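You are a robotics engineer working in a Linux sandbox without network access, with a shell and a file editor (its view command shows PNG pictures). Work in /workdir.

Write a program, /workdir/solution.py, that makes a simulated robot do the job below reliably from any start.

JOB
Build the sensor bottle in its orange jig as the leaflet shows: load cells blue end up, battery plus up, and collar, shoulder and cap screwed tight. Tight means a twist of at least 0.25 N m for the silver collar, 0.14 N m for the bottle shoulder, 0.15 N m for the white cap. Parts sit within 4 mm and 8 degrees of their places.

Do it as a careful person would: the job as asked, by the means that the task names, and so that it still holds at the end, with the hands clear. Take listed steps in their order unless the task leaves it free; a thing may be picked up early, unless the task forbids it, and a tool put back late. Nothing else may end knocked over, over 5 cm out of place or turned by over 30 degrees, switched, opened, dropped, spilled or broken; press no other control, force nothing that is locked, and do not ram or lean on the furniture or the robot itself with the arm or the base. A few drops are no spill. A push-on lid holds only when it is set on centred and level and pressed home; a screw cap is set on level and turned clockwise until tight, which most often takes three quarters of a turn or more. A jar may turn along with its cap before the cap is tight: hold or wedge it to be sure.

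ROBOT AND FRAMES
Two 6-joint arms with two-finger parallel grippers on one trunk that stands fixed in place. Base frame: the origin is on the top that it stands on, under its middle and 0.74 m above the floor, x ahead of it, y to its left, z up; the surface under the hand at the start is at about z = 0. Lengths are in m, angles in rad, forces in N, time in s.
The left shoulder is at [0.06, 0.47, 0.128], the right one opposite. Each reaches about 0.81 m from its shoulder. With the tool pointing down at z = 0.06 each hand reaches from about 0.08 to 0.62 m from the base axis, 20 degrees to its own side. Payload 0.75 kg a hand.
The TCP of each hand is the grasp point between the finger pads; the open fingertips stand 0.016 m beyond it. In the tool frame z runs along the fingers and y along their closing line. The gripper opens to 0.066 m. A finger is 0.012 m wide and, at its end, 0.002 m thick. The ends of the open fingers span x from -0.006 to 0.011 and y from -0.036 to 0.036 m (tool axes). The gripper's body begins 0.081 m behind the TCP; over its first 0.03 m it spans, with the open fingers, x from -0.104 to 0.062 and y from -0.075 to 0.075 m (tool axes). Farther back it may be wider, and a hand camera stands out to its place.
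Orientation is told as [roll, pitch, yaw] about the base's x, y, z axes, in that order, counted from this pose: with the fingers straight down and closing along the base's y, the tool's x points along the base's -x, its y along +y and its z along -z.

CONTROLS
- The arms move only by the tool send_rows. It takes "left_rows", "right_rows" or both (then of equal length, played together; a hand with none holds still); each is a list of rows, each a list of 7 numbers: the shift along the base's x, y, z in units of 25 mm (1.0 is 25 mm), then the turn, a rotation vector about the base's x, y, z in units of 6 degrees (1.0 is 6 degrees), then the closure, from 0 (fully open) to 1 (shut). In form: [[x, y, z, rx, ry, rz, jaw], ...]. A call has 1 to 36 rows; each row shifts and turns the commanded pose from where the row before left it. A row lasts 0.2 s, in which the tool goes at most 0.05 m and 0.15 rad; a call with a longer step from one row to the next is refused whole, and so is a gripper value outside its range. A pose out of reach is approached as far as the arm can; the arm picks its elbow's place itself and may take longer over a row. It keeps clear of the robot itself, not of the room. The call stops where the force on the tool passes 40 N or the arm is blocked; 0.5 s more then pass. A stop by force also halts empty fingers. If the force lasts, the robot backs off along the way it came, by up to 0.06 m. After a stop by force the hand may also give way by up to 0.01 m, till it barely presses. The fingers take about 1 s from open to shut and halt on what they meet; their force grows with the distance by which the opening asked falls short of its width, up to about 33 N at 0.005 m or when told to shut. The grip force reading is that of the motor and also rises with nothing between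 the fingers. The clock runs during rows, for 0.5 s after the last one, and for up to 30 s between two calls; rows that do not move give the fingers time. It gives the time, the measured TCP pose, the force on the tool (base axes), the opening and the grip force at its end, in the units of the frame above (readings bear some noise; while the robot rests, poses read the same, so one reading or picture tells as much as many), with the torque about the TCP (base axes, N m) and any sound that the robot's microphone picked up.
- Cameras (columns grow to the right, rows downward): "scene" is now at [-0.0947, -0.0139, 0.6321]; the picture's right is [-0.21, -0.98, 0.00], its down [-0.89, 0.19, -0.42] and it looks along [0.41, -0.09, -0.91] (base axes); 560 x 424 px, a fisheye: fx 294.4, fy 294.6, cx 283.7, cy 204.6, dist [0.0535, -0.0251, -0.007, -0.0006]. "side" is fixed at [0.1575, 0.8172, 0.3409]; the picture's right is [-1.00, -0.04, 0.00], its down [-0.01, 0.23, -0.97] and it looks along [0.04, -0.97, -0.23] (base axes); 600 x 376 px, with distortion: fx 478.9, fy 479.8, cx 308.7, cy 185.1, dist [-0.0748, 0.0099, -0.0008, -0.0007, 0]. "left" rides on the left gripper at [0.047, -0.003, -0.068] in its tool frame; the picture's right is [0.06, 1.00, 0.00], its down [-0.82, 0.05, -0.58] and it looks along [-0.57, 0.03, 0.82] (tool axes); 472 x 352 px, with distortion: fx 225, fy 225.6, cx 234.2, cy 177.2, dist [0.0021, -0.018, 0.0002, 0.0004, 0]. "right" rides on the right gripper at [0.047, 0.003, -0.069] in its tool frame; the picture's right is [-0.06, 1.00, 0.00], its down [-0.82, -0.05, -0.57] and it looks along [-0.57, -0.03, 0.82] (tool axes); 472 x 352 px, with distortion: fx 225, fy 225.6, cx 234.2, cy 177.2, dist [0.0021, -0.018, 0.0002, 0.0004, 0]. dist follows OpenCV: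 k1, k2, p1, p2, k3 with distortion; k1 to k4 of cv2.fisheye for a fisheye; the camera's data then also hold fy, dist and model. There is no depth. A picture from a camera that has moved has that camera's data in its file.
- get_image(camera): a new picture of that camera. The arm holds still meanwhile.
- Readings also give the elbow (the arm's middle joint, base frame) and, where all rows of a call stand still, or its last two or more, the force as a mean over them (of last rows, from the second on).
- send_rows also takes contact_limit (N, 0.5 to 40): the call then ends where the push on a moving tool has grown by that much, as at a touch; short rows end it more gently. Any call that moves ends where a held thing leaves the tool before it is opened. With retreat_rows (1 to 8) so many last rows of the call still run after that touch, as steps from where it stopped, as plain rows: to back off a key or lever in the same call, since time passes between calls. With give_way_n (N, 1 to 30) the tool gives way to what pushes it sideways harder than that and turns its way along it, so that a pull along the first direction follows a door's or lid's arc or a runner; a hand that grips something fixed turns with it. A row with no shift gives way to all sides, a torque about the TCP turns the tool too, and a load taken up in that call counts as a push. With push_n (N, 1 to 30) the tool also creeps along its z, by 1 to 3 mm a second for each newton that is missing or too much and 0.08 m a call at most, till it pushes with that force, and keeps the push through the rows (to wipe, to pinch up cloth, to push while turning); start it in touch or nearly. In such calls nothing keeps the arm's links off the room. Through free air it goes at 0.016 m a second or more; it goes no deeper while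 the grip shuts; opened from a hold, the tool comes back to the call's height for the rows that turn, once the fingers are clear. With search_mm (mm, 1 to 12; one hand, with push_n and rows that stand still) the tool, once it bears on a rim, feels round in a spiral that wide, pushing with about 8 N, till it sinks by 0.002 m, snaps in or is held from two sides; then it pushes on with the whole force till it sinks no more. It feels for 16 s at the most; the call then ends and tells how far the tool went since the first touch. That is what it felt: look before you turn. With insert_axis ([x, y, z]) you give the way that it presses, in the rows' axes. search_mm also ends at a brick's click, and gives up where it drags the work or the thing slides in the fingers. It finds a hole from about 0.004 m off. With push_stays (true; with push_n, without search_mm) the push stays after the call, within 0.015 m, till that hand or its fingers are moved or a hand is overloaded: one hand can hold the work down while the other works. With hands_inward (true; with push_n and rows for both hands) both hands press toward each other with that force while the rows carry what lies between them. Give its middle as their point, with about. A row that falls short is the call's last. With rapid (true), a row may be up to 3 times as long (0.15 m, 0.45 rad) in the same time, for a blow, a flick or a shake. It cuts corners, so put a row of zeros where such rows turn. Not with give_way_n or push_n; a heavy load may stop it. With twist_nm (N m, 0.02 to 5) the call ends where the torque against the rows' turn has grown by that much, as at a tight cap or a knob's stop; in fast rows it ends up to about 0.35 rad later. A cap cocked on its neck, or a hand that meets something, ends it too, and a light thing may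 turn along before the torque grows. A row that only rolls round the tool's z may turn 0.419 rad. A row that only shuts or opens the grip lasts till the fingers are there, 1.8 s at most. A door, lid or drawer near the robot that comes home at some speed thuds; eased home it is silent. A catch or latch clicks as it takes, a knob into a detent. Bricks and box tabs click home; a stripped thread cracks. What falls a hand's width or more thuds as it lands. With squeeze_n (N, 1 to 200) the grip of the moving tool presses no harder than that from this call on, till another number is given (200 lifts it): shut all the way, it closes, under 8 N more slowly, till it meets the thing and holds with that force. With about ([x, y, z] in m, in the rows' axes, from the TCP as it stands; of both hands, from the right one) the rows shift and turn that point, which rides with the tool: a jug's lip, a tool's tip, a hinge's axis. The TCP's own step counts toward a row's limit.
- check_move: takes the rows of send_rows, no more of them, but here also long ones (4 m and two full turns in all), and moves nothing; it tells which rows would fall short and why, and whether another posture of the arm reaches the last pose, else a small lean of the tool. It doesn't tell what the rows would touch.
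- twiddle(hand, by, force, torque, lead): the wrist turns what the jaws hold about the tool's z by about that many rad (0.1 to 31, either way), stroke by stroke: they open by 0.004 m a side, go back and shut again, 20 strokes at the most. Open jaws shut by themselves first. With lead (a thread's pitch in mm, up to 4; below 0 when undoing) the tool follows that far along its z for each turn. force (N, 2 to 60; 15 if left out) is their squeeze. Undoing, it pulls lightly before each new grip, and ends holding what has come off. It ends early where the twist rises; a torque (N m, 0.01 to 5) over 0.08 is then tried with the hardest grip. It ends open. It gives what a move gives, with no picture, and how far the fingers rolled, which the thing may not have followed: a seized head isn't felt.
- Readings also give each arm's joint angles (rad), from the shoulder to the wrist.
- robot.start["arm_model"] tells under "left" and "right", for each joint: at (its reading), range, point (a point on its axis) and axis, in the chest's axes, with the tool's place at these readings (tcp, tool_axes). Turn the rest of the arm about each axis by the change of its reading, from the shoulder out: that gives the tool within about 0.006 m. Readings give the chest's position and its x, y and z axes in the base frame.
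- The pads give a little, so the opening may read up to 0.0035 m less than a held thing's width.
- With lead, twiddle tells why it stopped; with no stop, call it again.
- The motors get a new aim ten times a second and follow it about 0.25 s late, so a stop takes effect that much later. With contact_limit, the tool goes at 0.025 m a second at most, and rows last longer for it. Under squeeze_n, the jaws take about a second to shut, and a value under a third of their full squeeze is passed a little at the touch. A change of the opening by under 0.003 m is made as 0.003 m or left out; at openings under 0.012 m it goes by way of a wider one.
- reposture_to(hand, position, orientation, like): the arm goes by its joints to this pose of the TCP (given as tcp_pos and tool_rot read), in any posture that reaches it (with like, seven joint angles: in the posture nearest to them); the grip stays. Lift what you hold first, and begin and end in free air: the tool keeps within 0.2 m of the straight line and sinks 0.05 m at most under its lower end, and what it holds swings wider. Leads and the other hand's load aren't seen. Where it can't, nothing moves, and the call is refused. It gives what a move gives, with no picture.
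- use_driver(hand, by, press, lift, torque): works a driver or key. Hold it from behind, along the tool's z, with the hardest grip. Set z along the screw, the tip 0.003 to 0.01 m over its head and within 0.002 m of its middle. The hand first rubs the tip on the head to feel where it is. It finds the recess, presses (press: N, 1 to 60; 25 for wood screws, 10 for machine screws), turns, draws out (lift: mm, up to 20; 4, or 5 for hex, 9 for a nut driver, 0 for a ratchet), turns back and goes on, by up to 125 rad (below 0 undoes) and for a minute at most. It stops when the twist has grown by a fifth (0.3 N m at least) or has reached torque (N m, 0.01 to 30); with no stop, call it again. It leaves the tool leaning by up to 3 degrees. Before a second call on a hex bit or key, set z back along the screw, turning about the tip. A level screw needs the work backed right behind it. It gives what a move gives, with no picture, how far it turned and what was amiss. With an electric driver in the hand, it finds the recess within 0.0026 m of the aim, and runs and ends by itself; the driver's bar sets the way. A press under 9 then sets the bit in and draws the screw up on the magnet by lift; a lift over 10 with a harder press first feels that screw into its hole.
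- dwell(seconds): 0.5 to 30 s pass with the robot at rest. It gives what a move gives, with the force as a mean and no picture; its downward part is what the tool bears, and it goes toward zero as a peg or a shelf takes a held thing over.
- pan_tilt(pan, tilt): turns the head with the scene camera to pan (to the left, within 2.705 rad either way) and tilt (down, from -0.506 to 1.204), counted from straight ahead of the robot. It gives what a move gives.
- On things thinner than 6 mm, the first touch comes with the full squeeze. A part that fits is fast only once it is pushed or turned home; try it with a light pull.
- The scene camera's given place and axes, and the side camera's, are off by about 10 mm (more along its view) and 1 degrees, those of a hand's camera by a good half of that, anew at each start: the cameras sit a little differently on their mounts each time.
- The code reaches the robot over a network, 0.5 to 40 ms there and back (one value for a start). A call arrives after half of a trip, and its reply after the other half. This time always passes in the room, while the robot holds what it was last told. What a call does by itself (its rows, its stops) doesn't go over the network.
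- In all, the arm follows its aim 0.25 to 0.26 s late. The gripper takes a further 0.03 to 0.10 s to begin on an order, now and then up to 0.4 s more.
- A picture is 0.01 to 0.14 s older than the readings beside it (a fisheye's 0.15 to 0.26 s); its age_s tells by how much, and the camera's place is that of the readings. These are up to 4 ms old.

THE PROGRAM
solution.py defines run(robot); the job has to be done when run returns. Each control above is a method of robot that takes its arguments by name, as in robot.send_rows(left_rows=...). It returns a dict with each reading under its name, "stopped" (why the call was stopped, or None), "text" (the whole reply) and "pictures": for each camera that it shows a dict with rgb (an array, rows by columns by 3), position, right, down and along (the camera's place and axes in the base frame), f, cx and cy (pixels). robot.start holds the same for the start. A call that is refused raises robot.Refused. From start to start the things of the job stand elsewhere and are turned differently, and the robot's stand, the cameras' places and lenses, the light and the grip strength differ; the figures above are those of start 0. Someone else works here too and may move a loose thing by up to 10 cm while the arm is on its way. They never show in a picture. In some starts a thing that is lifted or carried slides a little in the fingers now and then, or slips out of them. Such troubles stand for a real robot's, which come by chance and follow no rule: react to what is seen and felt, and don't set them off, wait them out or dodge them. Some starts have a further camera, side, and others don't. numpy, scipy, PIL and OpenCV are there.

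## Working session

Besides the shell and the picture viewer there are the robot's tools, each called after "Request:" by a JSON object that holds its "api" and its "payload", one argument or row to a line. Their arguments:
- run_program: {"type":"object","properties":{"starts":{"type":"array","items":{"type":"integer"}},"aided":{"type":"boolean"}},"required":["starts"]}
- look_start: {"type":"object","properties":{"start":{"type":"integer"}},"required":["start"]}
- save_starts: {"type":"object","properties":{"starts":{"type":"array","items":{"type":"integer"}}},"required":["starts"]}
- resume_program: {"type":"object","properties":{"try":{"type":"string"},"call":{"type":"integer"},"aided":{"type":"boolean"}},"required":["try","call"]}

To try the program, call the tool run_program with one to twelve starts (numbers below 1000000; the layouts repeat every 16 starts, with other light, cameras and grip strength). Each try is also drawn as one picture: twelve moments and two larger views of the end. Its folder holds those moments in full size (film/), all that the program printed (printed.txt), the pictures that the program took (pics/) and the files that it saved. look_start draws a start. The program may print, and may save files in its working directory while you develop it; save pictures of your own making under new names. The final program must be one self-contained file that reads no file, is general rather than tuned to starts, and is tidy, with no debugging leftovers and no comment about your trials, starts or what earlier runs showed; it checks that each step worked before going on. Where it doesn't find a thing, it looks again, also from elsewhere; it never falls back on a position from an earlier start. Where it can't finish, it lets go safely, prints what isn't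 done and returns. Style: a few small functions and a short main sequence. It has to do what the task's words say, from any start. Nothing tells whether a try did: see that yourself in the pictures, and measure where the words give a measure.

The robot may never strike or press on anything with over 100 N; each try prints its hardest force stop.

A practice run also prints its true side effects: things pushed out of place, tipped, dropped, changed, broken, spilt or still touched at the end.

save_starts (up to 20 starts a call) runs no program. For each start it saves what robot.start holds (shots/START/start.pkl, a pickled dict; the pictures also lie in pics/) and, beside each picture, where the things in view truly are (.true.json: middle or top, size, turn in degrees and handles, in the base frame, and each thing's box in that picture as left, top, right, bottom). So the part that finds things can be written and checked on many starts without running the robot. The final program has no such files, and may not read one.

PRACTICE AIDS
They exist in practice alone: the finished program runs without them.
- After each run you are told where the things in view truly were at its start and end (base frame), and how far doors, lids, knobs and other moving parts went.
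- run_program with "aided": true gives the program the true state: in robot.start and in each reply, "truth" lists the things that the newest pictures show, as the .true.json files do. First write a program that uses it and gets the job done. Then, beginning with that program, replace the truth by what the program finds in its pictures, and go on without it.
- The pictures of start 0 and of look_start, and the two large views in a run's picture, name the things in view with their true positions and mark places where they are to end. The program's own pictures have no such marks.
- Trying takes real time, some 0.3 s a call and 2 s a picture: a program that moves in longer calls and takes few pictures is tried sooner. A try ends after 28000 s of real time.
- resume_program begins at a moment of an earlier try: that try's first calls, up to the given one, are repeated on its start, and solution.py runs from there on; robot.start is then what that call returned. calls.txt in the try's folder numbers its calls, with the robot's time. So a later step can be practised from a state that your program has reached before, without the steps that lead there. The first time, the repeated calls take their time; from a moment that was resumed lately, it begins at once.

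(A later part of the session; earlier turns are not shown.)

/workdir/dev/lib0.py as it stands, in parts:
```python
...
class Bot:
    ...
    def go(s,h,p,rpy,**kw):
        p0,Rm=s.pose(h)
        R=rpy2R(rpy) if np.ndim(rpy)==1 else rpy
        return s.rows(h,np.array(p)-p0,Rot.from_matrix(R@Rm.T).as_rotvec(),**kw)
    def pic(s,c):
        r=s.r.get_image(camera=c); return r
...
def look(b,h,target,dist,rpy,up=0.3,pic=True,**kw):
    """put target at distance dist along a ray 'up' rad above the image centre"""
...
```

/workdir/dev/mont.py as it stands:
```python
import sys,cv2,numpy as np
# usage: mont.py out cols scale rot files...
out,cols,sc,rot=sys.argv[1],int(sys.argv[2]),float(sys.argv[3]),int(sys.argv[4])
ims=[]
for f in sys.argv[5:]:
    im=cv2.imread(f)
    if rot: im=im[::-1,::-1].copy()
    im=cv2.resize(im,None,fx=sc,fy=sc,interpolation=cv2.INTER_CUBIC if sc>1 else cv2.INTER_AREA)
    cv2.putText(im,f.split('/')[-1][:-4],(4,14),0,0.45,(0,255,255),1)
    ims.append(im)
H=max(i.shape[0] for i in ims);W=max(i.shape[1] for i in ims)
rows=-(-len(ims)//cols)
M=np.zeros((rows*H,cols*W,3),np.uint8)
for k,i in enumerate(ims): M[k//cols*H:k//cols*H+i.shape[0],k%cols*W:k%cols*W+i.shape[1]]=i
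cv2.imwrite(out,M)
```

```bash
cd /workdir; cat runs/005_start0/printed.txt | cut -c1-130 | head -70
```

```text
arr 4.7 [ 2.1 -0.7 -2.2] [ 18.  14. -11.] [4.8, 9.0, 1.5] [1.134, 0.372, 0.0, 1.258, 0.017, 1.525, -0.056]
zero 5.5 [ 2.1 -0.6 -2.4] [18. 12. -8.] [4.7, 9.8, 2.5] [1.134, 0.372, 0.0, 1.26, 0.017, 1.524, -0.059]
zero 6.2 [ 2.1 -0.7 -2.4] [18. 12. -8.] [4.6, 9.0, 2.7] [1.134, 0.372, 0.0, 1.26, 0.017, 1.524, -0.059]
zero 7.0 [ 2.  -0.7 -2.3] [18. 12. -8.] [5.1, 8.2, 1.8] [1.134, 0.372, 0.0, 1.262, 0.017, 1.524, -0.059]
x1 7.7 [ 2.  -0.8 -2.3] [18. 12. -8.] [3.6, 8.7, 1.0] [1.134, 0.37, 0.0, 1.262, 0.017, 1.524, -0.059]
x1 8.4 [ 2.  -0.7 -2.3] [17. 11. -4.] [3.7, 9.6, 3.0] [1.134, 0.37, 0.0, 1.262, 0.017, 1.522, -0.063]
x1 9.2 [ 1.1 -1.3 -2. ] [19. 14. -3.] [-0.8, 1.9, -1.3] [1.134, 0.37, 0.0, 1.262, 0.019, 1.525, -0.065]
x1 9.9 [ 1.6 -2.8 -1.8] [21. 19. -3.] [-2.7, -3.4, -3.3] [1.131, 0.37, 0.0, 1.262, 0.021, 1.532, -0.068]
x1 10.7 [ 2.5 -2.9 -1. ] [21. 19. -3.] [-3.3, -5.2, -3.5] [1.129, 0.37, 0.0, 1.258, 0.021, 1.534, -0.068]
x1 11.4 [ 3.4 -3.  -0.1] [21. 18. -3.] [-2.9, -6.1, -3.6] [1.127, 0.37, 0.0, 1.257, 0.021, 1.534, -0.07]
x1 12.2 [ 4.2 -2.9  0.5] [21. 16. -3.] [-3.1, -6.5, -3.4] [1.126, 0.37, 0.0, 1.255, 0.021, 1.534, -0.073]
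x1 12.9 [ 5.2 -3.2  0.6] [21. 14. -3.] [-4.5, -6.6, -3.1] [1.124, 0.37, 0.0, 1.255, 0.021, 1.534, -0.075]
x-1 13.6 [ 5.3 -3.1  0.7] [21. 14. -3.] [-2.8, -5.5, -2.2] [1.124, 0.37, 0.0, 1.253, 0.021, 1.534, -0.075]
x-1 14.4 [ 5.3 -3.   0.8] [21. 14. -3.] [-1.6, -4.7, -2.5] [1.124, 0.37, 0.0, 1.253, 0.021, 1.534, -0.075]
x-1 15.2 [ 5.3 -2.9  0.9] [21. 14. -3.] [-0.3, -1.2, -0.7] [1.124, 0.37, 0.0, 1.253, 0.021, 1.536, -0.075]
x-1 16.0 [ 5.3 -2.9  0.9] [21. 14. -3.] [0.9, 0.3, 1.2] [1.124, 0.37, 0.0, 1.253, 0.021, 1.536, -0.075]
x-1 16.7 [ 5.  -2.7  0.9] [21. 14. -5.] [1.6, 2.4, 0.2] [1.124, 0.37, 0.0, 1.253, 0.021, 1.536, -0.073]
x-1 17.5 [ 4.3 -2.2  0.9] [21. 12. -3.] [4.8, 6.9, 3.7] [1.126, 0.37, 0.0, 1.253, 0.021, 1.532, -0.072]
x-1 18.2 [ 3.8 -2.   0.8] [21. 12. -3.] [2.3, 5.7, 2.0] [1.127, 0.37, 0.0, 1.253, 0.021, 1.532, -0.07]
x-1 18.9 [ 1.9 -1.   0.8] [21. 12. -3.] [4.4, 7.1, 2.4] [1.133, 0.37, 0.0, 1.253, 0.021, 1.532, -0.066]
x-1 19.7 [ 1.7 -1.7 -0.7] [21. 14. -3.] [3.3, 7.9, 2.0] [1.133, 0.37, 0.0, 1.258, 0.021, 1.531, -0.066]
x-1 20.4 [ 1.2 -1.7 -1. ] [22. 16. -2.] [5.4, 8.3, 2.7] [1.134, 0.37, 0.0, 1.258, 0.021, 1.531, -0.065]
x-1 21.2 [-1.1 -1.  -1.3] [22. 17. -2.] [4.6, 7.9, 1.9] [1.138, 0.37, 0.0, 1.262, 0.021, 1.529, -0.061]
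x-1 21.9 [-1.8 -1.  -2.6] [23. 19. -3.] [5.5, 9.3, 0.7] [1.14, 0.37, 0.0, 1.265, 0.021, 1.527, -0.059]
x-1 22.7 [-2.5 -1.  -2.5] [23. 19. -3.] [4.2, 10.2, 1.7] [1.141, 0.368, 0.0, 1.265, 0.021, 1.527, -0.058]
x-1 23.4 [-3.3 -1.1 -3.3] [23. 21. -3.] [5.2, 10.4, 1.9] [1.141, 0.368, 0.0, 1.271, 0.021, 1.525, -0.058]
x-1 24.2 [-4.2 -1.4 -3.4] [23. 21. -3.] [4.9, 8.8, 2.8] [1.143, 0.367, 0.0, 1.272, 0.021, 1.525, -0.056]
x-1 24.9 [-5.5 -1.3 -3.2] [23. 21. -3.] [3.9, 7.5, 0.7] [1.147, 0.365, 0.0, 1.274, 0.021, 1.524, -0.052]
x1 25.6 [-5.5 -1.3 -3.1] [23. 21. -3.] [2.1, 5.5, 0.1] [1.147, 0.365, 0.0, 1.274, 0.021, 1.524, -0.052]
x1 26.4 [-5.6 -1.4 -3. ] [23. 19. -3.] [3.3, 5.7, -1.0] [1.147, 0.365, 0.0, 1.274, 0.021, 1.524, -0.052]
x1 27.1 [-5.6 -1.4 -2.9] [23. 19. -3.] [2.3, 3.8, -0.1] [1.147, 0.365, 0.0, 1.276, 0.021, 1.524, -0.052]
x1 27.9 [-5.6 -1.4 -2.8] [23. 19. -3.] [0.8, 2.3, -1.3] [1.147, 0.363, 0.0, 1.276, 0.021, 1.524, -0.052]
x1 28.6 [-5.6 -1.5 -2.7] [23. 19. -3.] [-0.2, 1.5, -1.8] [1.147, 0.363, 0.0, 1.276, 0.021, 1.525, -0.052]
x1 29.4 [-5.2 -2.3 -2.2] [23. 23. -3.] [-1.4, -2.3, -3.5] [1.145, 0.363, 0.0, 1.274, 0.021, 1.527, -0.054]
x1 30.1 [-4.4 -2.4 -2.4] [23. 21. -3.] [-0.8, -1.5, -2.5] [1.143, 0.363, 0.0, 1.274, 0.021, 1.527, -0.056]
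x1 30.9 [-2.8 -2.7 -0.8] [23. 19. -3.] [-3.0, -4.4, -4.0] [1.14, 0.363, 0.0, 1.271, 0.021, 1.531, -0.059]
y1 31.6 [-2.7 -2.6 -0.7] [23. 19. -3.] [-2.4, -3.3, -2.3] [1.14, 0.363, 0.0, 1.269, 0.021, 1.531, -0.059]
y1 32.3 [-2.1 -1.3  1.3] [23. 14. -3.] [-3.7, -6.1, -3.5] [1.14, 0.363, 0.0, 1.262, 0.021, 1.532, -0.059]
y1 33.1 [-1.7 -0.9  3.2] [22. 10. -3.] [-4.6, -8.5, -4.0] [1.14, 0.363, 0.0, 1.257, 0.021, 1.534, -0.059]
y1 33.8 [-1.6  0.2  3.5] [22.  9. -3.] [-3.1, -8.9, -3.0] [1.14, 0.367, 0.0, 1.251, 0.021, 1.536, -0.059]
y1 34.6 [-1.4  0.8  3.7] [22.  9. -3.] [-4.2, -8.6, -3.3] [1.14, 0.368, 0.0, 1.246, 0.021, 1.538, -0.059]
y1 35.3 [-0.5  2.1  3.6] [22.  9. -3.] [-3.5, -9.2, -3.0] [1.14, 0.374, 0.0, 1.237, 0.021, 1.541, -0.059]
y1 36.1 [-0.4  2.2  3.7] [22.  9. -3.] [-4.4, -9.4, -3.1] [1.14, 0.374, 0.0, 1.237, 0.021, 1.541, -0.059]
y1 36.8 [0.  3.5 2.8] [22.  9. -3.] [-3.2, -10.2, -2.7] [1.14, 0.379, 0.0, 1.232, 0.021, 1.541, -0.059]
y-1 37.5 [-0.1  3.5  3. ] [22.  9. -3.] [-2.1, -6.9, -0.7] [1.14, 0.379, 0.0, 1.23, 0.021, 1.543, -0.059]
y-1 38.3 [-0.1  3.6  3. ] [22.  9. -3.] [-0.6, -1.4, -0.1] [1.14, 0.379, 0.0, 1.23, 0.021, 1.543, -0.059]
y-1 39.0 [0.  3.7 3. ] [22.  9. -3.] [1.4, 3.7, 2.2] [1.14, 0.379, 0.0, 1.23, 0.021, 1.541, -0.059]
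y-1 39.8 [-0.1  3.6  2.4] [22.  9. -3.] [2.9, 6.7, 2.8] [1.14, 0.379, 0.0, 1.232, 0.021, 1.539, -0.059]
y-1 40.5 [-0.7  2.6  0. ] [23. 14. -3.] [2.6, 7.9, 2.0] [1.14, 0.379, 0.0, 1.241, 0.021, 1.536, -0.059]
y-1 41.3 [-0.7  1.8 -1.2] [23. 16. -3.] [2.3, 9.5, 2.6] [1.14, 0.379, 0.0, 1.246, 0.021, 1.536, -0.059]
y-1 42.0 [-1.   1.4 -2.4] [23. 20. -3.] [3.7, 10.4, 1.8] [1.14, 0.379, 0.0, 1.25, 0.021, 1.534, -0.059]
y-1 42.8 [-1.2  0.8 -3.2] [23. 21. -3.] [4.3, 10.4, 1.9] [1.14, 0.377, 0.0, 1.255, 0.021, 1.532, -0.059]
y-1 43.5 [-1.3 -0.2 -2.7] [23. 21. -3.] [4.9, 9.7, 2.0] [1.14, 0.375, 0.0, 1.257, 0.021, 1.532, -0.061]
y-1 44.3 [-1.2 -1.5 -2.4] [23. 21. -3.] [4.8, 10.3, 1.4] [1.138, 0.37, 0.0, 1.264, 0.021, 1.531, -0.061]
y-1 45.0 [-1.2 -2.  -2.3] [23. 21. -3.] [4.3, 10.9, 2.0] [1.138, 0.368, 0.0, 1.267, 0.021, 1.529, -0.063]
y-1 45.8 [-1.4 -3.  -2.1] [23. 21. -3.] [3.9, 10.6, 1.3] [1.136, 0.367, 0.0, 1.269, 0.021, 1.529, -0.063]
y-1 46.5 [-1.3 -4.2 -2.2] [23. 20. -3.] [4.6, 10.1, 1.7] [1.136, 0.36, 0.0, 1.279, 0.021, 1.525, -0.065]
y-1 47.2 [-1.3 -4.4 -2.2] [23. 20. -3.] [4.4, 11.0, 2.8] [1.134, 0.36, 0.0, 1.279, 0.021, 1.525, -0.065]
y-1 48.0 [-1.6 -6.4 -2.3] [23. 20. -3.] [4.2, 10.0, 1.5] [1.134, 0.353, 0.0, 1.29, 0.021, 1.52, -0.066]
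y-1 48.7 [-1.6 -6.7 -2.6] [23. 20. -3.] [3.5, 10.6, 1.9] [1.133, 0.353, 0.0, 1.293, 0.021, 1.518, -0.066]
y1 49.5 [-1.6 -6.8 -2.6] [23. 20. -3.] [4.4, 9.8, 1.8] [1.133, 0.351, 0.0, 1.293, 0.021, 1.518, -0.066]
y1 50.2 [-1.6 -6.9 -2.5] [23. 20. -3.] [0.9, 2.5, -1.1] [1.133, 0.351, 0.0, 1.293, 0.021, 1.518, -0.066]
y1 51.0 [-1.7 -7.2 -2.4] [23. 21. -3.] [-1.1, -2.4, -3.1] [1.133, 0.351, 0.0, 1.293, 0.021, 1.52, -0.066]
y1 51.7 [-1.6 -7.1 -2.2] [23. 21. -3.] [-2.4, -3.3, -3.2] [1.133, 0.351, 0.0, 1.293, 0.021, 1.52, -0.066]
y1 52.5 [-1.2 -6.4 -0.8] [23. 17. -3.] [-2.4, -5.2, -2.5] [1.133, 0.351, 0.0, 1.288, 0.021, 1.522, -0.066]
y1 53.2 [-1.1 -5.9  0.9] [23. 14. -3.] [-4.1, -6.1, -3.4] [1.133, 0.351, 0.0, 1.283, 0.021, 1.525, -0.066]
y1 54.0 [-0.8 -5.3  1.8] [23. 12. -3.] [-2.9, -8.7, -2.3] [1.133, 0.351, 0.0, 1.279, 0.021, 1.525, -0.066]
y1 54.7 [-0.2 -4.2  3.1] [23.  9. -3.] [-3.2, -9.0, -3.3] [1.133, 0.354, 0.0, 1.271, 0.021, 1.529, -0.066]
z1 55.4 [-0.3 -4.   4.1] [23.  9. -3.] [-3.7, -9.3, -3.4] [1.133, 0.354, 0.0, 1.265, 0.021, 1.532, -0.066]
z1 56.2 [-0.4 -4.3  4.2] [23. 12. -3.] [-2.5, -7.3, -2.6] [1.133, 0.354, 0.0, 1.265, 0.021, 1.536, -0.066]
```

```bash
cd /workdir; cat > dev/a_base.py <<'E'
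"""Builds the sensor bottle in its jig with two arms.

Every part has a small 3D model.  The models are fitted to the edges in the hand cameras'
pictures, which tells where a part and its place truly are; the arms are then corrected
until the two line up.  Lengths are in metres, poses are 4 x 4 matrices.
"""
import cv2
import numpy as np
from scipy.spatial.transform import Rotation

MM = 0.001
DEG = np.pi / 180
X, Y, Z = np.eye(3)
TOOL_DOWN = np.diag([-1.0, 1.0, -1.0])


# ---------------------------------------------------------------- poses

def pose(shift=(0, 0, 0), turn=(0, 0, 0)):
    """A pose from a shift and a rotation vector or matrix."""
    T = np.eye(4)
    T[:3, :3] = turn if np.ndim(turn) == 2 else cv2.Rodrigues(np.array(turn, float))[0]
    T[:3, 3] = shift
    return T


def inv(T):
    return pose(-T[:3, :3].T @ T[:3, 3], T[:3, :3].T)


def apply(T, points):
    return np.asarray(points) @ T[:3, :3].T + T[:3, 3]


def rotvec(R):
    return Rotation.from_matrix(R[:3, :3]).as_rotvec()


def gap(A, B):
    """The shift and the turn that take pose A to pose B."""
    return np.r_[B[:3, 3] - A[:3, 3], rotvec(B[:3, :3] @ A[:3, :3].T)]


def moved(T, step):
    """Pose T after a shift and a turn about its own origin."""
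    return pose(T[:3, 3] + step[:3], pose(turn=step[3:])[:3, :3] @ T[:3, :3])


def norm(v):
    return np.linalg.norm(v, axis=-1)


def unit(v):
    return v / (norm(v)[..., None] + 1e-12)


def tool_pose(reading, side):
    R = Rotation.from_euler("xyz", reading[side + "_tool_rot"]).as_matrix()
    return pose(reading[side + "_tcp_pos"], R @ TOOL_DOWN)


class Chain:
    """The kinematics of one arm."""

    def __init__(self, start, side):
        model = start["arm_model"][side]
        self.used = [i for i, axis in enumerate(model["axis"]) if any(axis)]
        chest = np.array(start["chest position"])
        self.zero = np.array(model["at"])[self.used]
        self.range = np.array(model["range"])[self.used]
        self.points = np.array(model["point"])[self.used] + chest
        self.axes = unit(np.array(model["axis"])[self.used])
        R = Rotation.from_matrix(np.array(model["tool_axes"]).T).as_matrix()
        self.tool = pose(model["tcp"] + chest, R)
        self.shoulder = self.points[1]

    def forward(self, q):
        """The tool's pose and its Jacobian at these joint angles."""
        T, axes, points = np.eye(4), [], []
        for axis, point, angle in zip(self.axes, self.points, q - self.zero):
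            axes.append(T[:3, :3] @ axis)
            points.append(apply(T, point))
            link = pose(turn=axis * angle)
            link[:3, 3] = point - link[:3, :3] @ point
            T = T @ link
        T = T @ self.tool
        return T, np.c_[np.cross(axes, T[:3, 3] - points), axes].T

    def inverse(self, goal, q):
        """Joint angles near q for this pose, or None."""
        for _ in range(40):
            T, J = self.forward(q)
            error = gap(T, goal)
            if norm(error) < 1e-5:
                return q
            step = np.linalg.solve(J.T @ J + 1e-5 * np.eye(6), J.T @ error)
            q = q + step * min(1.0, 0.4 / np.abs(step).max())
        return None
E
cat > dev/b_vis.py <<'E'


# ---------------------------------------------------------------- fitting models to pictures

COLOURS = {
    "table": (130, 130, 130), "orange": (180, 88, 35), "green": (40, 125, 50),
    "hole": (12, 25, 12), "black": (32, 32, 32), "blue": (50, 85, 165),
    "white": (195, 192, 185), "brass": (150, 105, 25), "purple": (68, 32, 95),
    "yellow": (190, 150, 30), "teal": (40, 135, 135), "metal": (135, 135, 135),
    "finger": (32, 32, 32),
}
STUFF = {name: i for i, name in enumerate(COLOURS)}


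def tint(rgb):
    """Brightness (as a logarithm) and two hue values that hardly change with the light."""
    rgb = np.asarray(rgb, np.float32)
    r, g, b = rgb[..., 0], rgb[..., 1], rgb[..., 2]
    total = r + g + b + 60
    return np.stack([0.25 * np.log(total), (r - g) / total, (r + g - 2 * b) / total / 1.7], -1)


TINTS = tint(list(COLOURS.values()))


class Mesh:
    """Triangles with a material each, and the edges between them."""

    def __init__(self, faces):
        tris = [(f[0], f[i], f[i + 1], STUFF[m]) for f, m in faces for i in range(1, len(f) - 1)]
        corners = np.array([t[:3] for t in tris], float) * MM
        normals = np.cross(corners[:, 1] - corners[:, 0], corners[:, 2] - corners[:, 0])
        keep = norm(normals) > 1e-12
        self.corners, self.normals = corners[keep], unit(normals[keep] * 1e6)
        self.stuff = np.array([t[3] for t in tris])[keep]
        sides = {}
        for i, tri in enumerate(np.round(self.corners, 6).tolist()):
            for a, b in ((0, 1), (1, 2), (2, 0)):
                sides.setdefault(tuple(sorted((tuple(tri[a]), tuple(tri[b])))), []).append(i)
        self.edges = np.array(list(sides))
        self.beside = np.array([(f[0], f[-1]) for f in sides.values()])
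        a, b = self.beside.T
        self.sharp = ((a == b) | (self.stuff[a] != self.stuff[b])
                      | (np.sum(self.normals[a] * self.normals[b], 1) < 0.8))


class Body:
    """A mesh at a pose in the camera's frame.  With a covariance, the pose is to be fitted."""

    def __init__(self, mesh, T, cov=None):
        self.mesh, self.T, self.prior, self.cov = mesh, T, T, cov
        self.match, self.count = 0.0, 0


class View:
    """One picture and its lens."""

    def __init__(self, picture):
        self.rgb = picture["rgb"].astype(np.float32)
        self.focal = np.array([picture["f"], picture["fy"]])
        self.centre = np.array([picture["cx"], picture["cy"]])
        self.dist = np.array(picture["dist"], float)
        self.fisheye = picture["model"] == "fisheye"
        axes = np.array([picture["right"], picture["down"], picture["along"]]).T
        self.T = pose(picture["position"], Rotation.from_matrix(axes).as_matrix())
        pixels = self.rgb[::4, ::4].reshape(-1, 3)
        grey = pixels[(np.ptp(pixels, axis=1) < 0.25 * pixels.max(1)) & (pixels.max(1) > 75)]
        if len(grey) > 200:
            self.rgb *= (135 / np.median(grey, axis=0)).astype(np.float32)
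        self.tint = tint(self.rgb)

    def project(self, points):
        """Pixels of points given in the camera's frame."""
        xy = points[..., :2] / np.maximum(points[..., 2:], 1e-3)
        r2 = np.sum(xy ** 2, -1, keepdims=True)
        if self.fisheye:
            r = np.sqrt(r2) + 1e-9
            t = np.arctan(r)
            xy = xy * t * (1 + sum(k * t ** (2 * i + 2) for i, k in enumerate(self.dist))) / r
        else:
            k1, k2, p1, p2, k3 = self.dist
            r2 = np.minimum(r2, 2.5)
            p = np.array([p2, p1])
            xy = xy * (1 + k1 * r2 + k2 * r2 ** 2 + k3 * r2 ** 3 + 2 * (xy @ p)[..., None]) + r2 * p
        return xy * self.focal + self.centre

    def ray(self, pixels):
        """Directions (z = 1) of pixels in the camera's frame."""
        pixels = np.asarray(pixels, float)
        xy = (pixels - self.centre) / self.focal
        for _ in range(25):
            rays = np.concatenate([xy, np.ones_like(xy[..., :1])], -1)
            xy = xy + (pixels - self.project(rays)) / self.focal
        return rays

    def inside(self, pixels, margin=3):
        size = np.array(self.rgb.shape[1::-1])
        return np.all((pixels > margin) & (pixels < size - 1 - margin), -1)


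def first_hits(rays, corners):
    """For each ray (z = 1), the index of the nearest triangle that it meets, or -1."""
    a, b, c = corners.transpose(1, 0, 2)
    sides = np.stack([np.cross(b, c), np.cross(c, a), np.cross(a, b)])
    sides /= np.sum(a * sides[0], 1)[:, None] + 1e-30
    flat = corners[..., :2] / np.maximum(corners[..., 2:], 1e-4)
    low, high = flat.min(1), flat.max(1)
    hits = np.full(len(rays), -1)
    for batch in np.array_split(np.argsort(rays[:, 0]), len(rays) // 100 + 1):
        near = np.flatnonzero(np.all((high >= rays[batch, :2].min(0, initial=9))
                                     & (low <= rays[batch, :2].max(0, initial=-9)), 1))
        if len(near):
            weights = sides[:, near] @ rays[batch].T
            nearness = np.where(weights.min(0) >= 0, weights.sum(0), 0)
            hits[batch] = np.where(nearness.max(0) > 0, near[nearness.argmax(0)], -1)
    return hits


def outline(view, bodies, spacing=2.5):
    """For each body: points and directions of its visible edges, and the materials beside them."""
    corners = [apply(b.T, b.mesh.corners) for b in bodies]
    front = [np.sum(c[:, 0] * (b.mesh.normals @ b.T[:3, :3].T), 1) < 0 for b, c in zip(bodies, corners)]
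    offsets = np.cumsum([0] + [len(c) for c in corners])
    shown = np.flatnonzero(np.concatenate(front))
    scene = np.concatenate(corners)[shown]
    stuff = np.concatenate([b.mesh.stuff for b in bodies])
    result = []
    for body, facing, offset in zip(bodies, front, offsets):
        if body.cov is None:
            result.append(None)
            continue
        f = facing[body.mesh.beside]
        chosen = (f[:, 0] != f[:, 1]) | (body.mesh.sharp & f.any(1))
        ends, beside = body.mesh.edges[chosen], body.mesh.beside[chosen] + offset
        pixels = view.project(apply(body.T, ends))
        total = np.r_[0, np.cumsum(np.minimum(norm(pixels[:, 1] - pixels[:, 0]), 400))]
        marks = np.arange(spacing / 2, total[-1], spacing)
        edge = np.searchsorted(total, marks) - 1
        along = ends[edge, 1] - ends[edge, 0]
        points = ends[edge, 0] + along * ((marks - total[edge]) / np.diff(total)[edge])[:, None]
        seen = apply(body.T, points)
        rays = seen / np.maximum(seen[:, 2:], 1e-3)
        keep = (seen[:, 2] > 0.02) & (norm(rays[:, :2]) < 1.6) & view.inside(view.project(seen))
        points, along, rays, beside = points[keep], unit(along[keep]), rays[keep], beside[edge][keep]
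        across = unit(np.cross(rays, along @ body.T[:3, :3].T) * [1, 1, 0]) * 2e-4
        hits = first_hits(np.r_[rays - across, rays + across], scene)
        hits = np.where(hits < 0, -1, shown[hits]).reshape(2, -1).T
        visible = (hits[:, :, None] == beside[:, None, :]).any((1, 2))
        sides = np.where(hits < 0, STUFF["table"], stuff[hits])
        result.append((points[visible], along[visible], sides[visible]))
    return result


def edge_normals(view, T, points, along):
    seen = apply(T, points)
    pixels = view.project(seen)
    tangent = unit(view.project(seen + 1e-4 * along @ T[:3, :3].T) - pixels)
    return seen, pixels, np.c_[-tangent[:, 1], tangent[:, 0]]


def edge_evidence(view, pixels, normals, sides, reach):
    """Along each normal: offsets, the picture's contrast there, and how it suits the materials."""
    offsets = np.arange(-reach - 0.5, reach + 0.6, 0.5)
    line = pixels[:, None] + offsets[:, None] * normals[:, None]
    tangent = np.c_[normals[:, 1], -normals[:, 0]][:, None]
    grids = [(line + k * tangent).astype(np.float32) for k in (-1, 0, 1)]
    rgb = sum(cv2.remap(view.rgb, g, None, cv2.INTER_CUBIC, borderMode=cv2.BORDER_REPLICATE)
              for g in grids) / 3
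    contrast = norm(rgb[:, 2:] - rgb[:, :-2])
    tints = tint(np.maximum(rgb, 0))
    wide = np.pad(tints, ((0, 0), (1, 1), (0, 0)), "edge")
    change = wide[:, 4:] - wide[:, :-4]
    expected = TINTS[sides[:, 1]] - TINTS[sides[:, 0]]
    size = norm(expected)[:, None]
    known = np.sum(change * expected[:, None], 2) / (size + 1e-6)
    suits = np.clip(known / (0.3 * size + 0.01), 0, 1) * np.clip(known / (norm(change) + 1e-6), 0, 1)
    blind = 0.5 * np.clip(norm(change) / 0.06, 0, 1)
    return offsets[1:-1], contrast, np.where(size > 0.07, suits, blind)


def pose_slopes(view, T, seen, pixels, normals):
    """How far each edge moves along its normal for a shift and turn of the body."""
    shift = np.stack([np.sum((view.project(seen + 1e-5 * e) - pixels) * normals, 1) / 1e-5
                      for e in np.eye(3)], 1)
    return np.c_[shift, np.cross(seen - T[:3, 3], shift)]


def slide_into_place(view, body, edges, reach):
    """Coarse fit: the shift across the picture at which the edges suit best."""
    points, along, sides = (e[::1 + len(e) // 400] for e in edges)
    seen, pixels, normals = edge_normals(view, body.T, points, along)
    offsets, _, suits = edge_evidence(view, pixels, normals, sides, int(reach * 1.5))
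    suits = cv2.blur(cv2.dilate(suits.astype(np.float32), np.ones((1, 3))), (5, 1))
    grid = np.mgrid[-reach:reach + 1, -reach:reach + 1].reshape(2, -1).T
    index = np.clip(np.round((grid @ normals.T - offsets[0]) * 2).astype(int), 0, len(offsets) - 1)
    score = suits[np.arange(len(points)), index].mean(1) * (1 - 0.15 * (norm(grid) / reach) ** 2)
    slopes = pose_slopes(view, body.T, seen, pixels, normals)
    lhs = slopes.T @ slopes / len(points) * 4 + np.linalg.inv(body.cov)
    step = np.linalg.solve(lhs, slopes.T @ (normals @ grid[score.argmax()]) / len(points) * 4)
    body.T = moved(body.T, step)


def nearest_edges(view, pixels, normals, sides, reach):
    """The offset of the best edge near each point, and how far it is to be trusted."""
    offsets, contrast, suits = edge_evidence(view, pixels, normals, sides, int(reach + 1))
    mid = contrast[:, 1:-1]
    peak = (mid >= contrast[:, :-2]) & (mid > contrast[:, 2:])
    worth = peak * suits[:, 1:-1] * np.clip(mid / 14, 0, 1)
    best = (worth * np.exp(-0.5 * (offsets[1:-1] / (0.7 * reach)) ** 2)).argmax(1)
    rows = np.arange(len(best))
    a, b, c = (contrast[rows, best + k] for k in range(3))
    fine = np.clip(0.25 * (a - c) / (a - 2 * b + c - 1e-6), -0.25, 0.25)
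    return offsets[best + 1] + fine, worth[rows, best]


def refine(view, body, edges, reach):
    """One round of the fine fit.  Returns the information that the picture holds on the pose."""
    points, along, sides = edges
    seen, pixels, normals = edge_normals(view, body.T, points, along)
    found, worth = nearest_edges(view, pixels, normals, sides, reach)
    slopes = pose_slopes(view, body.T, seen, pixels, normals)
    stiff, back, step = np.linalg.inv(body.cov), gap(body.T, body.prior), np.zeros(6)
    for width in (1.5 * reach, reach, 0.7 * reach, 0.7 * reach):
        weight = worth * np.clip(1 - ((found - slopes @ step) / width) ** 2, 0, 1) ** 2
        info = slopes.T * weight @ slopes
        step = np.linalg.solve(info + stiff, slopes.T @ (weight * found) + stiff @ back)
    body.T = moved(body.T, step)
    clear = norm(TINTS[sides[:, 1]] - TINTS[sides[:, 0]]) > 0.07
    clear = clear if clear.sum() > 0.25 * len(clear) else ~clear
    good = (np.abs(found - slopes @ step) < 1.0) & (worth > 0.15)
    body.match, body.count, body.info = good[clear].mean(), int(good.sum()), info


def fit(view, bodies, reach=12):
    """Fits the poses of all bodies that have a covariance; the others only hide things."""
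    for stage in ((0,), (5, 4, 3), (2.5, 2, 1.5), (1.5, 1.5))[0 if reach else 1:]:
        for body, edges in zip(bodies, outline(view, bodies)):
            if edges is None or len(edges[0]) < 12:
                continue
            for width in stage:
                refine(view, body, edges, width) if width else slide_into_place(view, body, edges, reach)
E
cat dev/lib0.py > solution.py; cat >> solution.py <<'E'
import pickle
def run(robot):
    b=Bot(robot); D=[]
    def snap(h,tag):
        p=b.pic(h)['pictures'][h]; D.append((tag,h,{k:v for k,v in b.last.items() if k!='pictures'},p))
    b.go('left',[0.30,0.38,0.22],[0,0,0])
    b.go('right',[0.25,-0.40,0.14],[0,0,0])
    for h in ('right','left'):
        for j in (0,0.3,0.6,0.85,1,0):
            b.rows(h,[0,0,0],[0,0,0],jaw=j,still=4); snap(h,'jaw')
    # one hand looks at the other's fingers
    b.go('left',[0.25,0.05,0.19],[0,0,-1.57])
    b.go('right',[0.25,-0.2,0.25],[0,0,1.57])
    for yaw in (-1.57,-0.8,0):
        b.go('left',[0.25,0.05,0.19],[0,0,yaw],jaw=0.5)
        look(b,'right',[0.25,0.05,0.21],0.2,[0,-1.1,1.57],up=0.2,pic=False); snap('right','fing')
    b.go('right',[0.25,-0.2,0.25],[0,0,1.57])
    b.go('left',[0.25,0.3,0.25],[0,0,0],jaw=0)
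    rng=np.random.default_rng(0)
    for h,sg in (('right',1),('left',-1)):
        for i in range(22):
            yaw=sg*(1.15+rng.uniform(-1.7,1.7)); tilt=rng.uniform(0,0.5)
            if abs(yaw-sg*1.15)>0.9: tilt*=0.3
            d=rng.uniform(0.2,0.24)
            if tilt>0.2: d=rng.uniform(0.22,0.28)
            look(b,h,[0.255+rng.uniform(-.03,.03),-0.02+rng.uniform(-.03,.03),0.04],d,[rng.uniform(-.12,.12),-tilt,yaw],up=0.3,pic=False); snap(h,'jig')
        b.go(h,[0.25,-0.3*sg,0.25],[0,0,0])
    h='left'
    for i in range(12):
        yaw=-0.9+rng.uniform(-1.5,1.5); tilt=rng.uniform(0,0.5)
        look(b,h,[0.255,0.2+rng.uniform(-.08,.08),0.03],0.2+0.1*tilt,[rng.uniform(-.12,.12),-tilt,yaw],up=0.3,pic=False); snap(h,'rack')
    pickle.dump((robot.start,D),open('data.pkl','wb'))
E
```

```text
(no output)
```

Request:
{"api": "run_program", "payload": {
  "starts": [0]
}}

```text
start 0: the program ran to its end; ended at 203 s after 153 calls; force stops 0; side effects: none; picture: runs/006_start0/film.png
truly, at the start (base frame, m): load cell middle [0.225, 0.277, 0.038], turned 0.0 degrees; black grip pad middle [0.281, 0.277, 0.051], turned 180.0 degrees; load cell middle [0.225, 0.222, 0.038], turned 0.0 degrees; black grip pad middle [0.281, 0.222, 0.051], turned 180.0 degrees; load cell middle [0.225, 0.167, 0.038], turned 0.0 degrees; black grip pad middle [0.281, 0.167, 0.051], turned 180.0 degrees; load cell middle [0.225, 0.112, 0.038], turned 0.0 degrees; black grip pad middle [0.281, 0.112, 0.051], turned 180.0 degrees; brass weight middle [0.32, -0.125, 0.062], turned -90.0 degrees; purple sensor board middle [0.304, -0.31, 0.007], turned -175.0 degrees; yellow battery middle [0.205, -0.256, 0.011], turned 74.0 degrees; teal light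 ring middle [0.118, -0.112, 0.005], turned 55.0 degrees; silver collar middle [0.147, 0.007, 0.015], turned 7.0 degrees; bottle shoulder middle [0.362, -0.014, 0.025], turned 66.0 degrees; white cap middle [0.192, -0.125, 0.009], turned -129.0 degrees; bottle frame middle [0.255, -0.02, 0.066], turned -90.0 degrees
truly, at the end (base frame, m): load cell middle [0.225, 0.277, 0.038], turned 0.0 degrees; black grip pad middle [0.281, 0.277, 0.051], turned 180.0 degrees; load cell middle [0.225, 0.222, 0.038], turned 0.0 degrees; black grip pad middle [0.281, 0.222, 0.051], turned 180.0 degrees; load cell middle [0.225, 0.167, 0.038], turned 0.0 degrees; black grip pad middle [0.281, 0.167, 0.051], turned 180.0 degrees; load cell middle [0.225, 0.112, 0.038], turned 0.0 degrees; black grip pad middle [0.281, 0.112, 0.051], turned 180.0 degrees; brass weight middle [0.32, -0.125, 0.062], turned -90.0 degrees; purple sensor board middle [0.304, -0.31, 0.007], turned -175.0 degrees; yellow battery middle [0.205, -0.256, 0.011], turned 74.0 degrees; teal light ring middle [0.118, -0.112, 0.005], turned 55.0 degrees; silver collar middle [0.147, 0.007, 0.015], turned 7.0 degrees; bottle shoulder middle [0.362, -0.014, 0.025], turned 66.0 degrees; white cap middle [0.192, -0.125, 0.009], turned -129.0 degrees; bottle frame middle [0.255, -0.02, 0.066], turned -90.0 degrees
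truly, parts that move: oscilloscope scale knob turns from 0 (shut) to 270 (open) degrees: 0 at the start, 0 to 0 on the way, 0 at the end
 0.089, 0.1964] [-0.049, -0.475, -1.817]
look left [0.188 0.083 0.169] [0.1895, 0.0799, 0.17] [0.114, -0.487, -1.129]
look left [0.213 0.005 0.193] [0.2108, 0.0076, 0.1916] [0.096, -0.171, -1.185]
look left [0.296 0.034 0.196] [0.2967, 0.0332, 0.195] [0.061, -0.112, -2.203]
look left [ 0.239 -0.024  0.186] [0.2424, -0.0236, 0.1841] [0.01, -0.064, -0.299]
look left [ 0.265 -0.002  0.182] [0.2619, -0.0045, 0.1839] [-0.03, -0.097, -2.536]
look left [ 0.189 -0.027  0.179] [0.1921, -0.0255, 0.1789] [0.159, -0.148, 0.239]
look left [ 0.262 -0.002  0.166] [0.2587, -0.0036, 0.1565] [-0.011, -0.12, -1.447]
look left [0.27  0.065 0.178] [0.2706, 0.0651, 0.1835] [-0.03, -0.485, -1.494]
look left [ 0.221 -0.003  0.164] [0.2216, 0.0002, 0.1673] [0.026, -0.143, 0.323]
look left [ 0.279 -0.038  0.193] [0.264, -0.0317, 0.1871] [-0.117, -0.07, -1.96]
look left [0.265 0.006 0.179] [0.265, 0.0044, 0.1688] [-0.065, -0.1, -2.405]
look left [0.268 0.052 0.213] [0.2704, 0.051, 0.2166] [-0.058, -0.216, -1.88]
look left [0.251 0.043 0.198] [0.2517, 0.0449, 0.1978] [0.063, -0.084, -2.189]
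look left [0.223 0.037 0.192] [0.2244, 0.0379, 0.1932] [0.124, -0.388, -1.098]
look left [0.238 0.018 0.194] [0.2348, 0.0209, 0.1974] [-0.014, -0.178, -0.754]
look left [0.297 0.006 0.189] [0.295, 0.0037, 0.1892] [-0.077, -0.027, -2.414]
look left [ 0.276 -0.007  0.175] [0.2813, -0.0081, 0.1677] [-0.096, -0.018, -2.17]
look left [ 0.258 -0.028  0.191] [0.2561, -0.0273, 0.1963] [0.082, 0.002, -0.836]
look left [0.268 0.054 0.189] [0.2669, 0.0517, 0.1859] [0.077, -0.153, -2.227]
look left [0.207 0.332 0.168] [0.2058, 0.3355, 0.1704] [-0.021, -0.372, -0.873]
look left [0.181 0.146 0.168] [0.1826, 0.1491, 0.1637] [0.087, -0.36, 0.176]
look left [0.249 0.208 0.155] [0.2453, 0.2069, 0.1555] [-0.115, -0.03, -0.679]
look left [0.227 0.229 0.166] [0.2317, 0.2274, 0.1672] [0.009, -0.208, -0.956]
look left [0.29  0.323 0.167] [0.285, 0.3244, 0.1646] [0.065, -0.487, -2.039]
look left [0.194 0.103 0.168] [0.2003, 0.1075, 0.1684] [0.096, -0.295, 0.265]
look left [0.181 0.255 0.168] [0.1785, 0.2492, 0.1714] [0.058, -0.406, -0.679]
look left [0.216 0.129 0.164] [0.2138, 0.1336, 0.1591] [-0.012, -0.188, 0.571]
look left [0.207 0.237 0.165] [0.209, 0.233, 0.1683] [-0.098, -0.202, -0.124]
look left [0.217 0.15  0.162] [0.217, 0.1562, 0.1587] [0.085, -0.14, -0.22]
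look left [0.225 0.313 0.165] [0.226, 0.3076, 0.17] [-0.103, -0.241, -0.709]
look left [0.215 0.158 0.163] [0.2134, 0.164, 0.1585] [0.049, -0.161, -0.316]
```

```bash
cd /workdir; P=runs/006_start0/pics; F=($(ls $P/*.png | grep -v 000_)); echo ${#F[@]}; python3 dev/mont.py /tmp/m.png 3 1.3 0 ${F[0]} ${F[2]} ${F[4]} ${F[@]:12:3}
```

```text
71
```

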